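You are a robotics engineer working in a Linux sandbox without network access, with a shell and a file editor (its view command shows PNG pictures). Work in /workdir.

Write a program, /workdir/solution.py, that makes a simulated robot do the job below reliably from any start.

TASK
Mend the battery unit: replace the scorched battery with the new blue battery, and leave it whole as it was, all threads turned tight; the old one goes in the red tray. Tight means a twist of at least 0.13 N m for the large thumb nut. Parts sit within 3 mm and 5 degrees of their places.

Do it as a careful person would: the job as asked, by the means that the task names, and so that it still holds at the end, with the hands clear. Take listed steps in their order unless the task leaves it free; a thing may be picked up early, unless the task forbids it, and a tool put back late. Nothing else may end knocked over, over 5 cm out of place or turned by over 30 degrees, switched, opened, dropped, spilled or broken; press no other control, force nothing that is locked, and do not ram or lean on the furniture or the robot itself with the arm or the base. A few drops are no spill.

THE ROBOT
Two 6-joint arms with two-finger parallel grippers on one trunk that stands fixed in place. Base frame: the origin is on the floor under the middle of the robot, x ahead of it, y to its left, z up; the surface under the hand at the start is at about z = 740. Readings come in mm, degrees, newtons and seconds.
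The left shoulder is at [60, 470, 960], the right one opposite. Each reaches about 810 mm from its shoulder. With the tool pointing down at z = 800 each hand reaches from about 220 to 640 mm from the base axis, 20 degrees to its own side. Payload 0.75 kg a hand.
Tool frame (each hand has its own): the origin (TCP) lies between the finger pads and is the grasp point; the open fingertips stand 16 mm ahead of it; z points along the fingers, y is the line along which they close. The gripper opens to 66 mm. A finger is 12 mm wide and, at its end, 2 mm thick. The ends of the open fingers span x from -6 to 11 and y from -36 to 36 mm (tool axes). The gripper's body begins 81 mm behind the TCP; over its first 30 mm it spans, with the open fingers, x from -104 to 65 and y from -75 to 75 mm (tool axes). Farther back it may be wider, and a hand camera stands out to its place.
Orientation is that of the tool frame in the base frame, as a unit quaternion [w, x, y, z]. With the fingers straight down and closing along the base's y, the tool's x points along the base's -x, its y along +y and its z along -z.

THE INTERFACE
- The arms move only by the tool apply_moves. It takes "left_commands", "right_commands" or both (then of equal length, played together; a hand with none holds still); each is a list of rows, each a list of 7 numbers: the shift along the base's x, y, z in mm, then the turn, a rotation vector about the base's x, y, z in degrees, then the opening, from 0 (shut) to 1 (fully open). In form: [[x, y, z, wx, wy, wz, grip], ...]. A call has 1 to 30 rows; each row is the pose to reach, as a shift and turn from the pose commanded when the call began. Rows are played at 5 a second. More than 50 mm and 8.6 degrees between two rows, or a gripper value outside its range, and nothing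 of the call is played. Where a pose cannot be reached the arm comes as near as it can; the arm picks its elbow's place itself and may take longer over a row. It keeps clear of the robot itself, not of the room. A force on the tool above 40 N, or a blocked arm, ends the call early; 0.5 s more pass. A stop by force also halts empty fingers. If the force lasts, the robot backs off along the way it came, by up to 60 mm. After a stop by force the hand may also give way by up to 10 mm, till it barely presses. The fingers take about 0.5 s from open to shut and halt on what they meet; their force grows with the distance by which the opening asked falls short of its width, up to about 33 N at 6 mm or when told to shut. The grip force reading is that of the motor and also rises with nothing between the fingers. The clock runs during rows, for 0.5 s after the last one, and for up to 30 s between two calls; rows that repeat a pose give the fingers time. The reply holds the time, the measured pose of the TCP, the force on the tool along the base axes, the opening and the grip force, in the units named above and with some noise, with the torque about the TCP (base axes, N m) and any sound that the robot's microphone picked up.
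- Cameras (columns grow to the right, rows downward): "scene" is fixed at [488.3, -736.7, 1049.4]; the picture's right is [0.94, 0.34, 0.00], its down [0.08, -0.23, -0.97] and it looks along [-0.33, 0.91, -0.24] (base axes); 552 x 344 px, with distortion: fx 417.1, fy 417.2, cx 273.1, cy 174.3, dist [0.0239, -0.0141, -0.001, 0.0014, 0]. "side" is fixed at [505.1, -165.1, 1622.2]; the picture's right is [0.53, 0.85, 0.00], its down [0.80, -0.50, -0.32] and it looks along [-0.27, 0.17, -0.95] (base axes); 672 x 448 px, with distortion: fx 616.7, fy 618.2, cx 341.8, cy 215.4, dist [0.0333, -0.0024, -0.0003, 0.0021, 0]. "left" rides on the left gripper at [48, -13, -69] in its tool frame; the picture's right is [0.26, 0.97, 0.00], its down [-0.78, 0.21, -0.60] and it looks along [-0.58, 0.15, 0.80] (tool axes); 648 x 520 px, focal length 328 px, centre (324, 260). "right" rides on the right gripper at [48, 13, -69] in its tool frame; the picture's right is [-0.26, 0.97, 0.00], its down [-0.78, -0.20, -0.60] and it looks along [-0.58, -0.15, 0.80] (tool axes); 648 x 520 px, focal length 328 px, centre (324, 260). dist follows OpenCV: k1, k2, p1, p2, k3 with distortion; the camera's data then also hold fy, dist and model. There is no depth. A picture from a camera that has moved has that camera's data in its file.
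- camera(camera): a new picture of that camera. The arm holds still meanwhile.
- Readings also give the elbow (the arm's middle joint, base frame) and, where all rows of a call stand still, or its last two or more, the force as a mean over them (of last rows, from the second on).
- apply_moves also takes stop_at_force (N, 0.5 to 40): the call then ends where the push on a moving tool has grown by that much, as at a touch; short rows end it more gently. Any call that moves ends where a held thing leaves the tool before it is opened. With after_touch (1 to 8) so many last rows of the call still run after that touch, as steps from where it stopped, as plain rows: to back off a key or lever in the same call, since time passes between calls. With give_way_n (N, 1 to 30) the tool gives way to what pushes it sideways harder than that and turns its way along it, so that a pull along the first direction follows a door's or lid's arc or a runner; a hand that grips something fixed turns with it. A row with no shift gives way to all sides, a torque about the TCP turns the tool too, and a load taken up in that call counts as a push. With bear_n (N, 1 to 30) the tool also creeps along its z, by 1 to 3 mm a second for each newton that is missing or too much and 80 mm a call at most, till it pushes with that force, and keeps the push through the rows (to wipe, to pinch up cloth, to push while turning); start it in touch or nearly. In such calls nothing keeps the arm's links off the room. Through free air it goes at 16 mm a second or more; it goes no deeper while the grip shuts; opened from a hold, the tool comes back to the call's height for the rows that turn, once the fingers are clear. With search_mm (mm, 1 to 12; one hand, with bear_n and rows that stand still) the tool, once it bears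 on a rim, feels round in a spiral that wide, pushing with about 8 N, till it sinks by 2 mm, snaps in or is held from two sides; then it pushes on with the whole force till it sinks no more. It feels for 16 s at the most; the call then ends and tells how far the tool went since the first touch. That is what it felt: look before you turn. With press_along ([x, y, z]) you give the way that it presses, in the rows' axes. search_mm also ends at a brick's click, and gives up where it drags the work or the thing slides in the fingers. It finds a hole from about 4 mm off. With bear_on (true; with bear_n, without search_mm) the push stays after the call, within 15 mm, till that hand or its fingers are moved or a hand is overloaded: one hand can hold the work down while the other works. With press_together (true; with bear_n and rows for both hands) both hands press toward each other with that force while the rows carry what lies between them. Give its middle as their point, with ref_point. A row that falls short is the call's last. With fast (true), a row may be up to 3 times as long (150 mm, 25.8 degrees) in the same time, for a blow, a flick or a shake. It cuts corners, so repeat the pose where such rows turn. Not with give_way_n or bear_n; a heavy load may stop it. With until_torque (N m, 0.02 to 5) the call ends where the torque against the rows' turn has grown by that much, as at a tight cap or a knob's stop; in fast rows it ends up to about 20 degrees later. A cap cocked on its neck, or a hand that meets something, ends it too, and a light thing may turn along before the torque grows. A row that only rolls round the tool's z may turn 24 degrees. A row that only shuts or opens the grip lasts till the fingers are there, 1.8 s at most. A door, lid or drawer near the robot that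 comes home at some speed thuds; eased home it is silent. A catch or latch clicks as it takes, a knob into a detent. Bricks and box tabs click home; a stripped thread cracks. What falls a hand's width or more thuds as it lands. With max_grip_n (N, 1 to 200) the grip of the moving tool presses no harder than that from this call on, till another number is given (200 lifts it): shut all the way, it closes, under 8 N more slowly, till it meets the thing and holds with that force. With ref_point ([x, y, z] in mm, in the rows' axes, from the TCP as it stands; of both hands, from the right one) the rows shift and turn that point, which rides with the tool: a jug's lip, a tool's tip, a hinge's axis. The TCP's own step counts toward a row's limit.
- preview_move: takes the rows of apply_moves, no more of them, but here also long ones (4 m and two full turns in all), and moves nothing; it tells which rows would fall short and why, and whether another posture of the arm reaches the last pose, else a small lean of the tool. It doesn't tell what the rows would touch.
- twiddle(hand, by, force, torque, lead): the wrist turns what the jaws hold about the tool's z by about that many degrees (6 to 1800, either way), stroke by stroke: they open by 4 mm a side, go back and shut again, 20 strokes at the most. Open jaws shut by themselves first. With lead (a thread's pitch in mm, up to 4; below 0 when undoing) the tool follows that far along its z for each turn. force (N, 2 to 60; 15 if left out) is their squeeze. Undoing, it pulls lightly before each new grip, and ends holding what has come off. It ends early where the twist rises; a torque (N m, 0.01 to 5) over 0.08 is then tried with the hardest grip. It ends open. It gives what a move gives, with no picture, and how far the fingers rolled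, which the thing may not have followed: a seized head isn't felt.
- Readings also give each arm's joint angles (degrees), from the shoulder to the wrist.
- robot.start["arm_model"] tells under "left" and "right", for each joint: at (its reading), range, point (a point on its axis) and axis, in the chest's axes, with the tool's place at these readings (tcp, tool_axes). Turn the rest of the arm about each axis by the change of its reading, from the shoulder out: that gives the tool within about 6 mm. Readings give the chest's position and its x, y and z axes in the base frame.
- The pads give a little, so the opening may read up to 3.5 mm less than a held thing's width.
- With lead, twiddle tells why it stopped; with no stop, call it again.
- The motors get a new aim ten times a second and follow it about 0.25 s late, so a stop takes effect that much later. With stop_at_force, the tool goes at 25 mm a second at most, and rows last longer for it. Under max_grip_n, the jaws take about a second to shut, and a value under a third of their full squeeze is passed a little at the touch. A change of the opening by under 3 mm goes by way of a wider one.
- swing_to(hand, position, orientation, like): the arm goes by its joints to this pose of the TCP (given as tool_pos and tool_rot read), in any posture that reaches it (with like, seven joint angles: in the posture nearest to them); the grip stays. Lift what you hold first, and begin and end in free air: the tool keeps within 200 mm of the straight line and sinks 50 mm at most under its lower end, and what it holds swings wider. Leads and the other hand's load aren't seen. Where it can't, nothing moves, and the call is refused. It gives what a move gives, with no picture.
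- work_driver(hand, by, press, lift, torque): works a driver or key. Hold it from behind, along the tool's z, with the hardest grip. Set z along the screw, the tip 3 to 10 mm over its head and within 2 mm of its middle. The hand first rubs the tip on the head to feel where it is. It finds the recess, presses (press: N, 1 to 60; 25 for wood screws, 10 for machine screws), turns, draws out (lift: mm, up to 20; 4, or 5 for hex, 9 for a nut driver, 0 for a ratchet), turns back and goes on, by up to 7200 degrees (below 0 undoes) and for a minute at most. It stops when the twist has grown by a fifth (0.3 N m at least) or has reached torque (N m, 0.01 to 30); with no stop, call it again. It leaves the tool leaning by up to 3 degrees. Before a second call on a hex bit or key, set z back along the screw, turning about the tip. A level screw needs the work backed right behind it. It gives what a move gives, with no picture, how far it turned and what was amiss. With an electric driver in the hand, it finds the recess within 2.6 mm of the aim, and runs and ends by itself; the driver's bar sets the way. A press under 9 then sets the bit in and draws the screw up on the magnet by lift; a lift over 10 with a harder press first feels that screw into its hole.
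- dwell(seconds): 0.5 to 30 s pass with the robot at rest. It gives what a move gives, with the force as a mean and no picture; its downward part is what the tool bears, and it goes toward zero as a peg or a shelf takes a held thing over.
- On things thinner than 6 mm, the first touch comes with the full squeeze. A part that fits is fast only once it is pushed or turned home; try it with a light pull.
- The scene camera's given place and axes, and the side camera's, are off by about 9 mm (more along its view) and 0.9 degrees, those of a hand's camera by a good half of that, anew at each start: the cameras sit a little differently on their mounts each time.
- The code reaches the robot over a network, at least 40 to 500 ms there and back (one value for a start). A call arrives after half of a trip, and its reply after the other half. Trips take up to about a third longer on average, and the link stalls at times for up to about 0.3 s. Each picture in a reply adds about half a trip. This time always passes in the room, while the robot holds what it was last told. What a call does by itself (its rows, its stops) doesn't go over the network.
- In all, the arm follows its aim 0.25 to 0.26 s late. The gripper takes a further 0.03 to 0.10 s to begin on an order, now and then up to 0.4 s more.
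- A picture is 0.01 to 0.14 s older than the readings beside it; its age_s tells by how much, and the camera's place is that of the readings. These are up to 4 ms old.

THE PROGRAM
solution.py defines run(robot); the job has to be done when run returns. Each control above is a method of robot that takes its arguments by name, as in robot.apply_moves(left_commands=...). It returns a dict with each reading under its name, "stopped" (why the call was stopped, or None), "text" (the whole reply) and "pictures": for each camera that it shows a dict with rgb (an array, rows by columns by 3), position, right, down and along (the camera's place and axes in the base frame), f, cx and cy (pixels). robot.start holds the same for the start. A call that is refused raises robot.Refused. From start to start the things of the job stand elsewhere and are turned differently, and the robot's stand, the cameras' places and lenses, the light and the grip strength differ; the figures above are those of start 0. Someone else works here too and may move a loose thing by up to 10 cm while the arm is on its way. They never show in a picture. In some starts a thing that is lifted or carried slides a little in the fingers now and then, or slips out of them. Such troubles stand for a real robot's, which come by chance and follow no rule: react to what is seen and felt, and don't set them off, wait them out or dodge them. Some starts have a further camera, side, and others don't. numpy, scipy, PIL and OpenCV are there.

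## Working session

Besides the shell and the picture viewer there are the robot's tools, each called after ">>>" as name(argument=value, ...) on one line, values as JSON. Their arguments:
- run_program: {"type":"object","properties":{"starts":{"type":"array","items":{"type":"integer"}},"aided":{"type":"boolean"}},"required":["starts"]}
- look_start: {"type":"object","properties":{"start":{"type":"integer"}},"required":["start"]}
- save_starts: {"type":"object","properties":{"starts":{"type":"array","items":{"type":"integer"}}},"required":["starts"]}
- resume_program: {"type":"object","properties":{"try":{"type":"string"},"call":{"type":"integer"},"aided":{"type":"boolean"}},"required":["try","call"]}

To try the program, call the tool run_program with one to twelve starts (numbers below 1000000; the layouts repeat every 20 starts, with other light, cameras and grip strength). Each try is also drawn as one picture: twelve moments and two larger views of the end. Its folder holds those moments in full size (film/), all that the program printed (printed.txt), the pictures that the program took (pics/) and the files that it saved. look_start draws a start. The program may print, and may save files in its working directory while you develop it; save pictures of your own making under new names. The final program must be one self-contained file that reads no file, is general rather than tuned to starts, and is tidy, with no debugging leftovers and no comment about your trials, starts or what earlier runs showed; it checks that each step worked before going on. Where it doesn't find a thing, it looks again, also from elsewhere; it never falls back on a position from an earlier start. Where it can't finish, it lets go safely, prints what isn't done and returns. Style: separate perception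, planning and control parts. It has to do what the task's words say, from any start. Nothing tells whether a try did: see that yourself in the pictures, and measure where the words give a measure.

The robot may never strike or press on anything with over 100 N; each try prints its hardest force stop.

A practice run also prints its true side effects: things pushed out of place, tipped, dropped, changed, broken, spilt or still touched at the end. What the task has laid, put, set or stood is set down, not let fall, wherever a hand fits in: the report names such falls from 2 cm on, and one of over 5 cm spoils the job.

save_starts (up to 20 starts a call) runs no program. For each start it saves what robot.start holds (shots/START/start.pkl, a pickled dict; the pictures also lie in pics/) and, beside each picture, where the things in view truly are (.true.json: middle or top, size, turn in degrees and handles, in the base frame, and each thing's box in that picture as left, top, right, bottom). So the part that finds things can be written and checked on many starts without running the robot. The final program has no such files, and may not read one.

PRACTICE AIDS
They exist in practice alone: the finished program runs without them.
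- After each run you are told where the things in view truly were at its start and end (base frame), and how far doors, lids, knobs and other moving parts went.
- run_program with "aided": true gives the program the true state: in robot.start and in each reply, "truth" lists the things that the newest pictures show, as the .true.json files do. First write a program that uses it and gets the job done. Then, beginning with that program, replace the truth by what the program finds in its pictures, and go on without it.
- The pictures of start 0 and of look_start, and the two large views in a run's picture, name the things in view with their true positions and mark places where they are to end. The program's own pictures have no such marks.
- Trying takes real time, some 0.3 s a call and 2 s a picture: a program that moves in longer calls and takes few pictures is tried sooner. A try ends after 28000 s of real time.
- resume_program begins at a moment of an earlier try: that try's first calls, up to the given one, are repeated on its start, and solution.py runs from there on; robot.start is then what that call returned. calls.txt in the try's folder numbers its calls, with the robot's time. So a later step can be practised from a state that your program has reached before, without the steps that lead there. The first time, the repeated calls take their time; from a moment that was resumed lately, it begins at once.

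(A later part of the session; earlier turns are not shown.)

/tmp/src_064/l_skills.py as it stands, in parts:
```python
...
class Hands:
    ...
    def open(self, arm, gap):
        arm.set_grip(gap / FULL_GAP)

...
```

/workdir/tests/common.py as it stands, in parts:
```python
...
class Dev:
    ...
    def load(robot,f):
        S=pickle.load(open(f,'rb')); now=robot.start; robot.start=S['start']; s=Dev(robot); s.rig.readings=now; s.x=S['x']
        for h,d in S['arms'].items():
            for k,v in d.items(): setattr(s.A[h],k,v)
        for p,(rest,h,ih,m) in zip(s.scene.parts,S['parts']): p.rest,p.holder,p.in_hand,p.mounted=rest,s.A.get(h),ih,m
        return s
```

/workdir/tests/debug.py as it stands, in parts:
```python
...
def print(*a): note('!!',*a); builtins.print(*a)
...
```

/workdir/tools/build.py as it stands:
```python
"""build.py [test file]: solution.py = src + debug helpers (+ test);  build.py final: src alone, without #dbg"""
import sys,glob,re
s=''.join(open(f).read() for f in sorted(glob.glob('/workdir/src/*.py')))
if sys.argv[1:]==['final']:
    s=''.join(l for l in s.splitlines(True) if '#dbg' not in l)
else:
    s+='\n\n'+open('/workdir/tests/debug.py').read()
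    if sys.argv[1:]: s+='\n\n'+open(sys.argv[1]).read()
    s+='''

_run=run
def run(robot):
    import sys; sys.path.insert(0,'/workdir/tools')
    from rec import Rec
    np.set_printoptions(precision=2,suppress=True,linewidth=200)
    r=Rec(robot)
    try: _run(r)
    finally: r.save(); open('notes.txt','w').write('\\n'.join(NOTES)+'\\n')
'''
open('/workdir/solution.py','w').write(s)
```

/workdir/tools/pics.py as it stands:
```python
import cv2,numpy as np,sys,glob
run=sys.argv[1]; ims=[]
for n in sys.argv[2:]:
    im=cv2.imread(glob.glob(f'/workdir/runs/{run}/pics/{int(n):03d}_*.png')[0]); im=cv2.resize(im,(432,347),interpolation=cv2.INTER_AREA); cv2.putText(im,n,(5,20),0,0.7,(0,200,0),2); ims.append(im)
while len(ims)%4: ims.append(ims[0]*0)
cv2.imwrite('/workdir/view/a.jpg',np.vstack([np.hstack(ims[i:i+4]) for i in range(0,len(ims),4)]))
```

View /workdir/view/a.jpg

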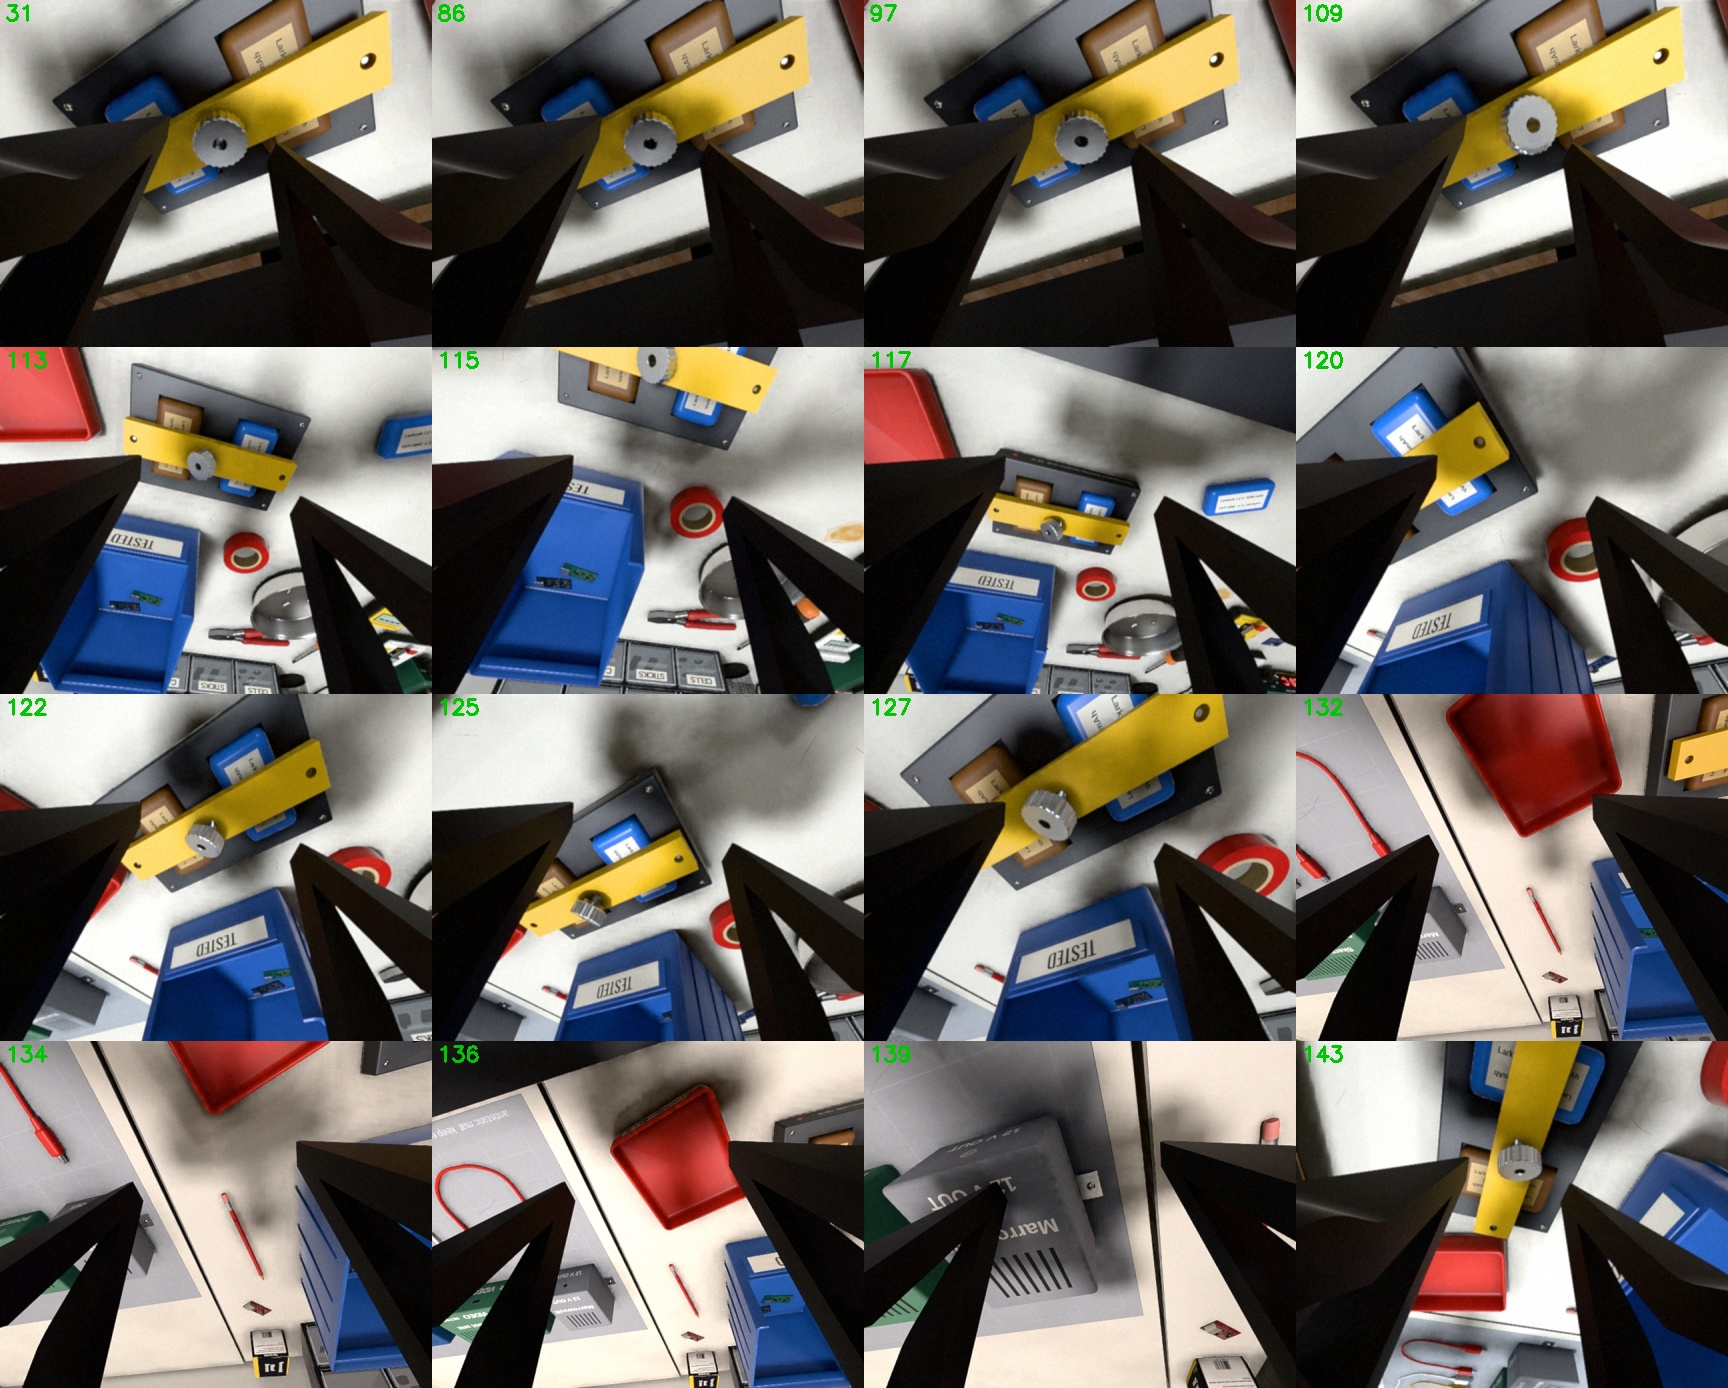

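```bash
cd /workdir; python3 tools/pics.py 064_start116 152 157 247 252 254 256 260 263 266 270 275 277 279 281 283 286; python3 - <<'E'
import cv2,numpy as np,json
for n in (139,252,254,283,286,290):
    d=json.load(open(f'/workdir/runs/064_start116/pics/{n}_right.json')); print(n,{k:np.round(d[k],2).tolist() for k in ('position','along')})
a=cv2.imread('/workdir/view/a.jpg')
ims=[cv2.resize(cv2.imread(f'/workdir/runs/064_start116/pics/{n}_left.png')[y-60:y+60,x-75:x+75],(432,347),interpolation=cv2.INTER_CUBIC) for n,x,y in (('097',325,210),('109',350,185),('122',305,215),('127',280,180))]
cv2.imwrite('/workdir/view/a.jpg',np.vstack([a[:347*3],np.hstack(ims)]))
E
python3 tools/build.py
```

```text
139 {'position': [387.6, -301.3, 878.8], 'along': [0.56, -0.17, -0.81]}
252 {'position': [417.8, -300.6, 883.1], 'along': [0.55, -0.16, -0.82]}
254 {'position': [466.9, -344.1, 888.0], 'along': [0.03, -0.6, -0.8]}
283 {'position': [431.6, -360.5, 879.4], 'along': [0.55, -0.15, -0.82]}
286 {'position': [474.3, -344.7, 877.5], 'along': [-0.18, -0.58, -0.79]}
290 {'position': [457.9, -349.6, 877.6], 'along': [-0.18, -0.59, -0.79]}
```

View /workdir/view/a.jpg

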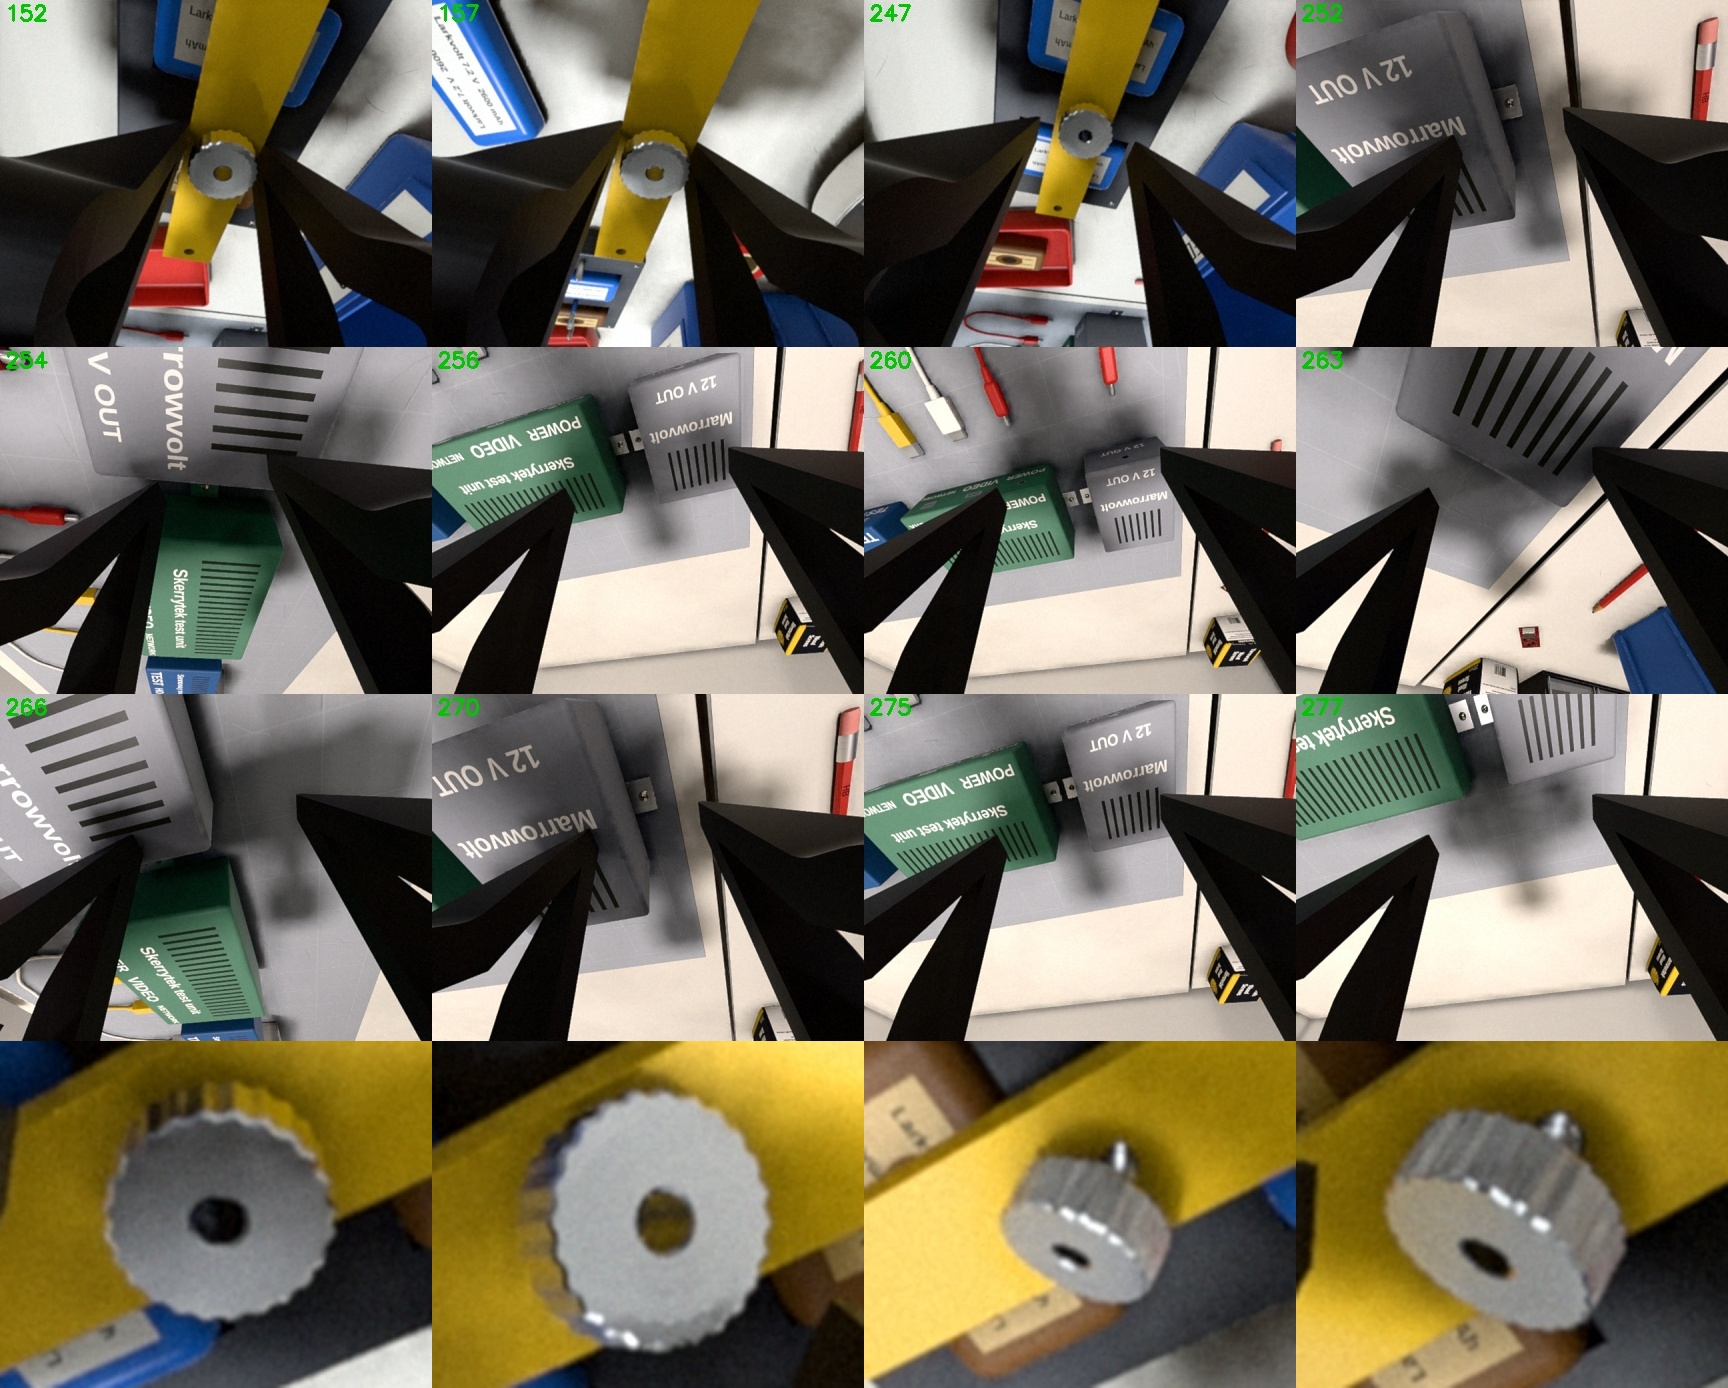

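>>> run_program(starts=[116,115], aided=true)

```text
start 116: the program ran to its end; ended at 665 s after 358 calls; force stops 0; side effects: none; picture: runs/065_start116/film.png
truly, at the start (base frame, mm): blue battery middle [315.0, 44.0, 763.0], turned -90.0 degrees; blue battery middle [253.0, 198.0, 749.0], turned -156.0 degrees; yellow clamp bar middle [315.0, 10.0, 778.0], turned -90.0 degrees; large thumb nut middle [315.0, 10.0, 789.0], turned -90.0 degrees; scorched battery middle [315.0, -24.0, 763.0], turned -90.0 degrees; red tray top [287.0, -163.0, 744.0], turned -74.0 degrees; small screw middle [499.0, 179.0, 756.0], turned 70.0 degrees; small screw middle [511.0, 222.0, 756.0], turned -24.0 degrees; steel parts dish middle [520.0, 200.0, 761.0], turned -90.0 degrees; small screw middle [531.0, 190.0, 756.0], turned 23.0 degrees; insulating tape middle [445.0, 90.0, 749.0], turned -90.0 degrees; tester's TEST key middle [474.0, 357.0, 764.0], slid to -0.0 (shut 0.0, open 2.0); red tray middle [287.0, -163.0, 753.0], turned -74.0 degrees; cell tester's contact clip middle [465.0, 383.0, 770.0], turned to -0.0 degrees (shut 0.0, open 100.0); battery unit case middle [315.0, 10.0, 765.0], turned -90.0 degrees; cell tester middle [495.0, 380.0, 754.0], turned -96.0 degrees
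truly, at the end (base frame, mm): blue battery middle [312.0, 44.0, 763.0], turned -90.0 degrees; blue battery middle [311.0, -24.0, 763.0], turned 90.0 degrees; yellow clamp bar middle [312.0, 11.0, 778.0], turned -90.0 degrees; large thumb nut middle [312.0, 11.0, 789.0], turned -17.0 degrees; scorched battery middle [289.0, -160.0, 753.0], turned -89.0 degrees; red tray top [287.0, -163.0, 744.0], turned -74.0 degrees; red plug middle [351.0, -360.0, 746.0], turned -90.0 degrees; red lead middle [265.0, -410.0, 743.0]; cell tester's contact clip middle [465.0, 383.0, 770.0], turned to -0.0 degrees (shut 0.0, open 100.0); red plug middle [351.0, -460.0, 746.0], turned -90.0 degrees; tester's TEST key middle [474.0, 357.0, 764.0], slid to -0.0 (shut 0.0, open 2.0); red tray middle [287.0, -163.0, 753.0], turned -74.0 degrees; cell tester middle [495.0, 380.0, 754.0], turned -96.0 degrees; white plug middle [351.0, -512.0, 746.0], turned -90.0 degrees; small screw middle [511.0, 222.0, 756.0], turned -24.0 degrees; rechargeable cell middle [488.0, 475.0, 742.0], turned -66.0 degrees
truly, parts that move: tester's TEST key slides from 0 (shut) to 2 (open) mm: -0 at the start, -0 to -0 on the way, -0 at the end; cell tester's contact clip turns from 0 (shut) to 100 (open) degrees: -0 at the start, -0 to -0 on the way, -0 at the end
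Trying to put on the thumb nut: the thumb nut isn't where it was.
The thumb nut is tight at about 0.33 N m.
The battery unit is mended.

start 115: the program ran to its end; ended at 605 s after 361 calls; force stops 0; side effects: none; picture: runs/065_start115/film.png
truly, at the start (base frame, mm): blue battery middle [315.0, 44.0, 763.0], turned -90.0 degrees; blue battery middle [344.0, 179.0, 749.0], turned -68.0 degrees; yellow clamp bar middle [315.0, 10.0, 778.0], turned -90.0 degrees; large thumb nut middle [315.0, 10.0, 789.0], turned -90.0 degrees; scorched battery middle [315.0, -24.0, 763.0], turned -90.0 degrees; red tray top [303.0, -174.0, 744.0], turned -97.0 degrees; red tray middle [303.0, -174.0, 753.0], turned -97.0 degrees; battery unit case middle [315.0, 10.0, 765.0], turned -90.0 degrees; parts bin middle [540.0, -50.0, 802.0], turned -90.0 degrees; insulating tape middle [445.0, 90.0, 749.0], turned -90.0 degrees; pencil middle [535.0, -195.0, 744.0], turned 8.0 degrees; small screw middle [499.0, 179.0, 756.0], turned 70.0 degrees; red plug middle [351.0, -360.0, 746.0], turned -90.0 degrees; steel parts dish middle [520.0, 200.0, 761.0], turned -90.0 degrees; tester's TEST key middle [475.0, 357.0, 764.0], slid to -0.0 (shut 0.0, open 2.0); cell tester's contact clip middle [465.0, 383.0, 770.0], turned to -0.0 degrees (shut 0.0, open 100.0)
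truly, at the end (base frame, mm): blue battery middle [316.0, 45.0, 763.0], turned -90.0 degrees; blue battery middle [316.0, -22.0, 763.0], turned -90.0 degrees; yellow clamp bar middle [316.0, 11.0, 778.0], turned -90.0 degrees; large thumb nut middle [316.0, 12.0, 789.0], turned 29.0 degrees; scorched battery middle [304.0, -173.0, 753.0], turned -97.0 degrees; red tray top [303.0, -174.0, 744.0], turned -97.0 degrees; red plug middle [351.0, -360.0, 746.0], turned -90.0 degrees; red lead middle [265.0, -410.0, 743.0]; cell tester's contact clip middle [465.0, 383.0, 770.0], turned to -0.0 degrees (shut 0.0, open 100.0); red plug middle [351.0, -460.0, 746.0], turned -90.0 degrees; red tray middle [303.0, -174.0, 753.0], turned -97.0 degrees; white plug middle [350.0, -512.0, 746.0], turned -90.0 degrees; cell tester middle [495.0, 380.0, 754.0], turned -96.0 degrees; rechargeable cell middle [488.0, 475.0, 742.0], turned -66.0 degrees; yellow plug middle [352.0, -564.0, 746.0], turned -90.0 degrees; small circuit board middle [450.0, 520.0, 744.0], turned -83.0 degrees
truly, parts that move: tester's TEST key slides from 0 (shut) to 2 (open) mm: -0 at the start, -0 to -0 on the way, -0 at the end; cell tester's contact clip turns from 0 (shut) to 100 (open) degrees: -0 at the start, -0 to -0 on the way, -0 at the end
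The thumb nut is tight at about 0.25 N m.
The battery unit is mended.
```

```bash
cd /workdir; ls; wc -l src/*.py; cat src/m_thread.py
```

```text
__pycache__
pics
runs
shots
solution.py
src
start0
tests
tools
view
   115 src/a_geometry.py
    45 src/b_shapes.py
   225 src/c_view.py
   150 src/d_fit.py
   205 src/e_models.py
   518 src/f_scene.py
   295 src/h_plan.py
   287 src/k_arm.py
   435 src/l_skills.py
   169 src/m_thread.py
   156 src/n_job.py
  2600 total


class NutTurner:
    """Turns the thumb nut in strokes of the wrist's last joint, with a look before each new grip."""

    SWEEP = 165.0                  # the joint goes this far to either side
    FREE = THREAD_LENGTH - 0.5     # height above its seat at which the nut rests loose on the stud
    INWARD = 0.6                   # from the pads' edge; a nut held farther off the joint's axis drags the case
    LIGHT_PULL = 7.0               # how far a free nut would rise; too little to lift the unit
    STIFFNESS = 0.17               # N m for each degree by which the joint trails its aim
    FRICTION = 0.07                # N m that the joint itself takes
    SNUG, FAIR, TIGHT = 0.07, 0.17, 0.25

    def __init__(self, hands):
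        self.hands, self.scene, self.nut = hands, hands.scene, hands.scene.nut
        self.thread_left = 0.0     # the nut surely has this far to go to its seat
        self.snug = False          # it has been felt to reach its seat

    def _arm(self):
        return max(self.hands.arms, key=lambda arm: arm.spare_reach(hand_pose(self.nut.pose[:3, 3])))

    def _tool(self, arm, roll, height):
        """The tool so high over the nut's middle, with the last joint at this angle."""
        place = self.nut.pose[:3, 3] + (0, 0, height)
        return hand_pose(place, roll - arm.roll_at(hand_pose(place)))

    def _come_over(self, arm, roll):
        arm.grip = self.hands.planner.grip(self.nut).opening / FULL_GAP
        self.hands.approach(arm, self._tool(arm, 0.9 * roll, 65))
        self.hands.look(arm, self.scene.case)
        self.hands.move(arm, self._tool(arm, 0.9 * roll, 28), stride=12)
        arm.roll(roll - arm.roll_angle)

    def _upright(self, arm, height):
        return hand_pose(self.nut.pose[:3, 3] + (0, 0, height), yaw_of(arm.tool) + 180)

    def _rise(self, arm):
        """How high the nut stands above its seat."""
        rise = self.scene.measure_nut(self.hands.look(arm, self.scene.case))
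        note('rise', rise)  #dbg
        if rise is None:
            self.nut.lose()
            raise Trouble("the thumb nut isn't on the stud")
        return rise

    def _grip(self, arm):
        """Take hold of the nut and bear on it lightly; returns how the last joint trails in free air."""
        target = self._upright(arm, 13.3) @ pose((-self.INWARD, 0, 0))
        self.hands.press(arm, target, stride=5)
        arm.settle(target, (1.2, 1, 2, 1.2, 1.2, 5), 4)
        note('grip', motion(target, arm.tool)[:3])  #dbg
        slack = arm.roll_trail
        arm.set_grip(0, max_grip_n=200)
        if abs(arm.gap - self.hands.planner.grip(self.nut).width) > 4.5:
            raise Trouble("the fingers have missed the thumb nut")
        arm.bear(2)
        return slack

    def _stroke(self, arm, roll):
        """Turn the gripped nut till the last joint is at this angle; returns how far the nut has climbed."""
        start = arm.roll_angle
        stopped = arm.roll(roll - start)
        self.hands.touched = True
        self.hands.check_hold(arm)
        if stopped or arm.gap < 0.6 * self.hands.planner.grip(self.nut).width:
            raise Trouble("the fingers have slid off the thumb nut")
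        return THREAD_PITCH * (arm.roll_angle - start) / 360

    def _draw_back(self, arm, roll):
        """Let go, and turn the hand back above the nut."""
        self.hands.open(arm, self.hands.planner.grip(self.nut).opening)
        self.hands.move(arm, self._upright(arm, 26), stride=8, wait=1)
        arm.roll(roll - arm.roll_angle)

    def _comes_off(self, arm, pull):
        """Pull on the gripped nut; tells whether it leaves the unit."""
        before = arm.tool[2, 3]
        arm.pull(pull)
        rise = arm.tool[2, 3] - before
        note('pull', rise)  #dbg
        if rise > 3 and rise - self.scene.case_rise(self.hands.picture(arm)) > 2.5:
            return True
        arm.bear(1)
        return False

    def unscrew(self):
        """Ends with the nut in the hand.  Stiff joints may swallow a light pull, so each is a little harder."""
        arm, pull = self._arm(), self.LIGHT_PULL
        self._come_over(arm, -self.SWEEP)
        undone = self._rise(arm)
        for _ in range(14):
            self._grip(arm)
            undone += self._stroke(arm, self.SWEEP)
            over = arm.tool[2, 3] - self.scene.seat(self.nut)[2, 3] - self.FREE
            if undone > THREAD_LENGTH - 0.1:
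                if self._comes_off(arm, pull):
                    self.nut.put(level_pose(*arm.tool[:2, 3], arm.tool[2, 3] - over))
                    self.nut.attach(arm)
                    return self.hands.lift(arm)
                pull = min(pull + 2.5, 2 * self.LIGHT_PULL)
            self._draw_back(arm, -self.SWEEP)
            undone = max(undone, self._rise(arm) - 0.3)
        raise Trouble("the thumb nut doesn't come off")

    def start(self, arm):
        """Set the held nut on the stud and give it its first turn."""
        hands, nut = self.hands, self.nut
        entry = STUD_TOP + BENCH - (self.scene.seat(nut)[2, 3] - NUT_HALF_HEIGHT)
        for aside in hands.ASIDE:
            tool = self.scene.seat(nut) @ inverse(nut.in_hand)
            yaw = self.SWEEP - 8 - arm.roll_at(tool)
            hands.line_up(arm, yaw, entry, aside)
            hands.press(arm, hands.over_seat(nut, yaw, self.FREE - 3.5, aside))
            arm.bear(4)
            note('on stud', self.scene.off_seat(nut, nut.pose)[0])  #dbg
            self._stroke(arm, -self.SWEEP)
            if not self._comes_off(arm, self.LIGHT_PULL):
                self.thread_left, self.snug = THREAD_LENGTH - THREAD_PITCH, False
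                nut.put(raised(self.scene.seat(nut), self.thread_left), mounted=True)
                return self._draw_back(arm, self.SWEEP)
            hands.lift(arm)
        raise Trouble("the thumb nut doesn't take the thread")

    def _feel_home(self, arm, slack):
        """Turn on in short steps to the end of the stroke; returns the twist once the nut is tight.
        The twist has to show both in the torque and in how far the last joint trails.  Fingers that
        slip over the flutes for long at a fair twist can give no more.  The nut creeps in the fingers
        during a stroke, so it gets a fresh grip for the last turn."""
        last, best, slipping = 0.0, 0.0, 0.0
        while arm.roll_angle > 10 - self.SWEEP:
            step = 6.0 if last > self.SNUG or self.snug else 15.0
            if arm.roll(-step, wait=1):
                if best > self.FAIR:
                    return best
                raise Trouble("the wrist was stopped while it turned the thumb nut")
            torque = arm.reading("ft_torque")[2]
            now = min(self.STIFFNESS * (slack - arm.roll_trail) - self.FRICTION, torque)
            note('twist %.0f %.2f' % (arm.roll_angle, now), arm.reading('ft_torque')[2], arm.gap) if now > 0.06 or last > 0.06 else 0  #dbg
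            last, best = now, max(best, (now + last) / 2)
            slipping += step * (best > self.FAIR)
            if best > self.TIGHT or now > 1.5 * self.TIGHT or slipping > 60:
                arm.roll(now / self.STIFFNESS)
                return max(best, now)
            if torque > self.FAIR and not self.snug:
                self.snug = True
                if arm.roll_angle < self.SWEEP - 90:
                    break
        return None

    def tighten(self):
        """Run the nut down and turn it tight; returns the twist."""
        arm = self._arm()
        if length(arm.tool[:3, 3] - self.nut.pose[:3, 3]) > 40 or arm.roll_angle < self.SWEEP - 10:
            self._come_over(arm, self.SWEEP)
        for _ in range(18):
            far = min(self.thread_left, self._rise(arm) - 1.2) > 1.3
            self.thread_left -= THREAD_PITCH
            slack = self._grip(arm)
            if far:
                self._stroke(arm, -self.SWEEP)
            else:
                twist = self._feel_home(arm, slack)
                if twist:
                    self._draw_back(arm, arm.roll_angle)
                    if self._rise(arm) < 2.5:
                        return twist
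                    raise Trouble("the thumb nut is stuck above the bar")
            self._draw_back(arm, self.SWEEP)
        raise Trouble("the thumb nut doesn't come tight")
```

```bash
cd /workdir; cat src/n_job.py
```

```text
# ======================================================================================
# The job
# ======================================================================================

class Job:
    """The steps.  Which is next follows from where the parts are, so the job is taken up again after a mishap."""

    MOST_STEPS, MOST_REPEATS = 45, 8

    def __init__(self, robot):
        rig = Rig(robot)
        self.troubles = (Trouble, robot.Refused, ValueError, cv2.error)    # the last two: a picture that gives no fit
        self.arms = [Arm(rig, side) for side in ("left", "right")]
        self.scene = Scene(self.arms)
        self.planner = Planner(self.scene, self.arms)
        self.hands = Hands(rig, self.arms, self.scene, self.planner)
        self.turner = NutTurner(self.hands)
        self.tight = False

    def steps_left(self):
        scene = self.scene
        nut, bar, old, new = scene.nut, scene.bar, scene.old, scene.new
        clamped = new.mounted and bar.mounted
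        nut_on, bar_on = nut.mounted or nut.perched, bar.mounted or bar.perched
        steps = [("take off the thumb nut", self.take_off_nut, nut_on and not clamped),
                 ("take off the clamp bar", lambda: self.set_aside(bar), bar_on and not new.mounted),
                 ("lay the scorched battery in the tray", self.discard_old, not scene.in_tray(old)),
                 ("put in the new battery", lambda: self.mount(new), not new.mounted),
                 ("put on the clamp bar", lambda: self.mount(bar), not clamped),
                 ("put on the thumb nut", self.put_on_nut, not (clamped and nut.mounted)),
                 ("turn the thumb nut tight", self.tighten, not self.tight)]
        return [(name, step) for name, step, due in steps if due]

    def fetch(self, part, goals):
        """Get the part into a hand that reaches one of the goals.  On the way it may have to be slid free,
        turned upright or handed on by the bench."""
        for _ in range(8):
            if self.planner.hemmed_in(part):
                self.hands.drag(part)
                continue
            move, relayed = self.planner.next_move(part, goals)
            if move.cost >= self.planner.BLOCKED and self.make_way(part, goals):
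                continue
            if move.arm is None:
                break
            note('fetch', part.name, part.lying, move.arm.side, relayed, round(move.cost), 'roll', move.arm.roll_at(part.pose @ move.grasp).round(), 'tilt', tilt_of(part.pose @ move.grasp))  #dbg
            if not part.holder:
                self.hands.pick(move.arm, part, move.grasp)
            if not relayed:
                return move
            if goals.exact and part.lying == UPSIDE_DOWN:
                self.hands.turn_over(move.arm)
            self.hands.park(part.holder, goals)
        raise Trouble(f"no hand can bring the {part.name} to its place")

    def make_way(self, part, goals):
        """Clear the place by which the part can be handed on; tells whether something was moved for that."""
        other = self.planner.in_the_way(part, goals)
        if other is None:
            return False
        onward = self.planner.seat(other)
        move = self.planner.choose(other, self.planner.parking(other, onward, well_away=True))
        note('make way', other.name, move.cost)  #dbg
        if move.cost >= self.planner.BLOCKED:
            return False
        self.hands.pick(move.arm, other, move.grasp)
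        self.hands.park(move.arm, onward, well_away=True)
        return True

    def set_aside(self, part):
        if part.perched and self.planner.hemmed_in(part):
            self.hands.drag(part)
        if part.mounted or part.perched:
            move = self.planner.choose(part, self.planner.parking(part, self.planner.seat(part)))
            if move.arm is None:
                raise Trouble(f"no hand can set the {part.name} aside")
            self.hands.pick(move.arm, part, move.grasp)
        if part.holder:
            self.hands.park(part.holder, self.planner.seat(part))

    def take_off_nut(self):
        if self.scene.nut.mounted:
            self.turner.unscrew()
        self.set_aside(self.scene.nut)

    def discard_old(self):
        self.hands.lay_in_tray(self.fetch(self.scene.old, self.planner.tray()).arm)

    def mount(self, part):
        move = self.fetch(part, self.planner.seat(part))
        self.hands.fit_in(move.arm, move.goal)

    def put_on_nut(self):
        self.turner.start(self.fetch(self.scene.nut, self.planner.seat(self.scene.nut)).arm)

    def tighten(self):
        print(f"The thumb nut is tight at about {self.turner.tighten():.2f} N m.")
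        self.tight = True

    def free_hands(self):
        """Set down what is held, and let go of whatever else is between the fingers."""
        for arm in self.arms:
            part = self.scene.held(arm)
            if part:
                self.hands.lift(arm)
                self.hands.park(arm, self.planner.tray() if part is self.scene.old else self.planner.seat(part))
            elif arm.grip == 0:
                self.hands.open(arm, max(arm.gap + 12, 42))

    def find_parts(self):
        hands = self.hands
        for part in self.scene.parts:
            if hands.surveyed and not part.known and part.pose is not None:
                hands.seek(part)
        if not (hands.surveyed and all(part.known for part in self.scene.parts)):
            hands.survey()

    def work(self):
        """Do step after step, till none is left or the same trouble keeps coming back."""
        troubles = Counter()
        for _ in range(self.MOST_STEPS):
            name = "take stock"
            try:
                self.free_hands()
                self.find_parts()
                if not self.steps_left():
                    return
                name, step = self.steps_left()[0]
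                note('==', name, 'call', len(self.hands.rig.robot.log) - 1, 't', self.hands.rig.readings['time_s']); snapshot(self)  #dbg
                step()
            except self.troubles as trouble:
                print(f"Trying to {name}: {trouble}.")
                note('call', len(self.hands.rig.robot.log) - 1); snapshot(self)  #dbg
                troubles[str(trouble)] += 1
                if troubles[str(trouble)] >= self.MOST_REPEATS:
                    return

    def finish(self):
        for _ in range(3):
            try:
                self.free_hands()
                for arm in self.arms:
                    self.hands.rest(arm)
                break
            except self.troubles as trouble:
                print(f"Trying to draw the hands back: {trouble}.")
        left = [name for name, _ in self.steps_left()]
        print("Not done: " + "; ".join(left) + "." if left else "The battery unit is mended.")


def run(robot):
    job = Job(robot)
    job.work()
    job.finish()
```

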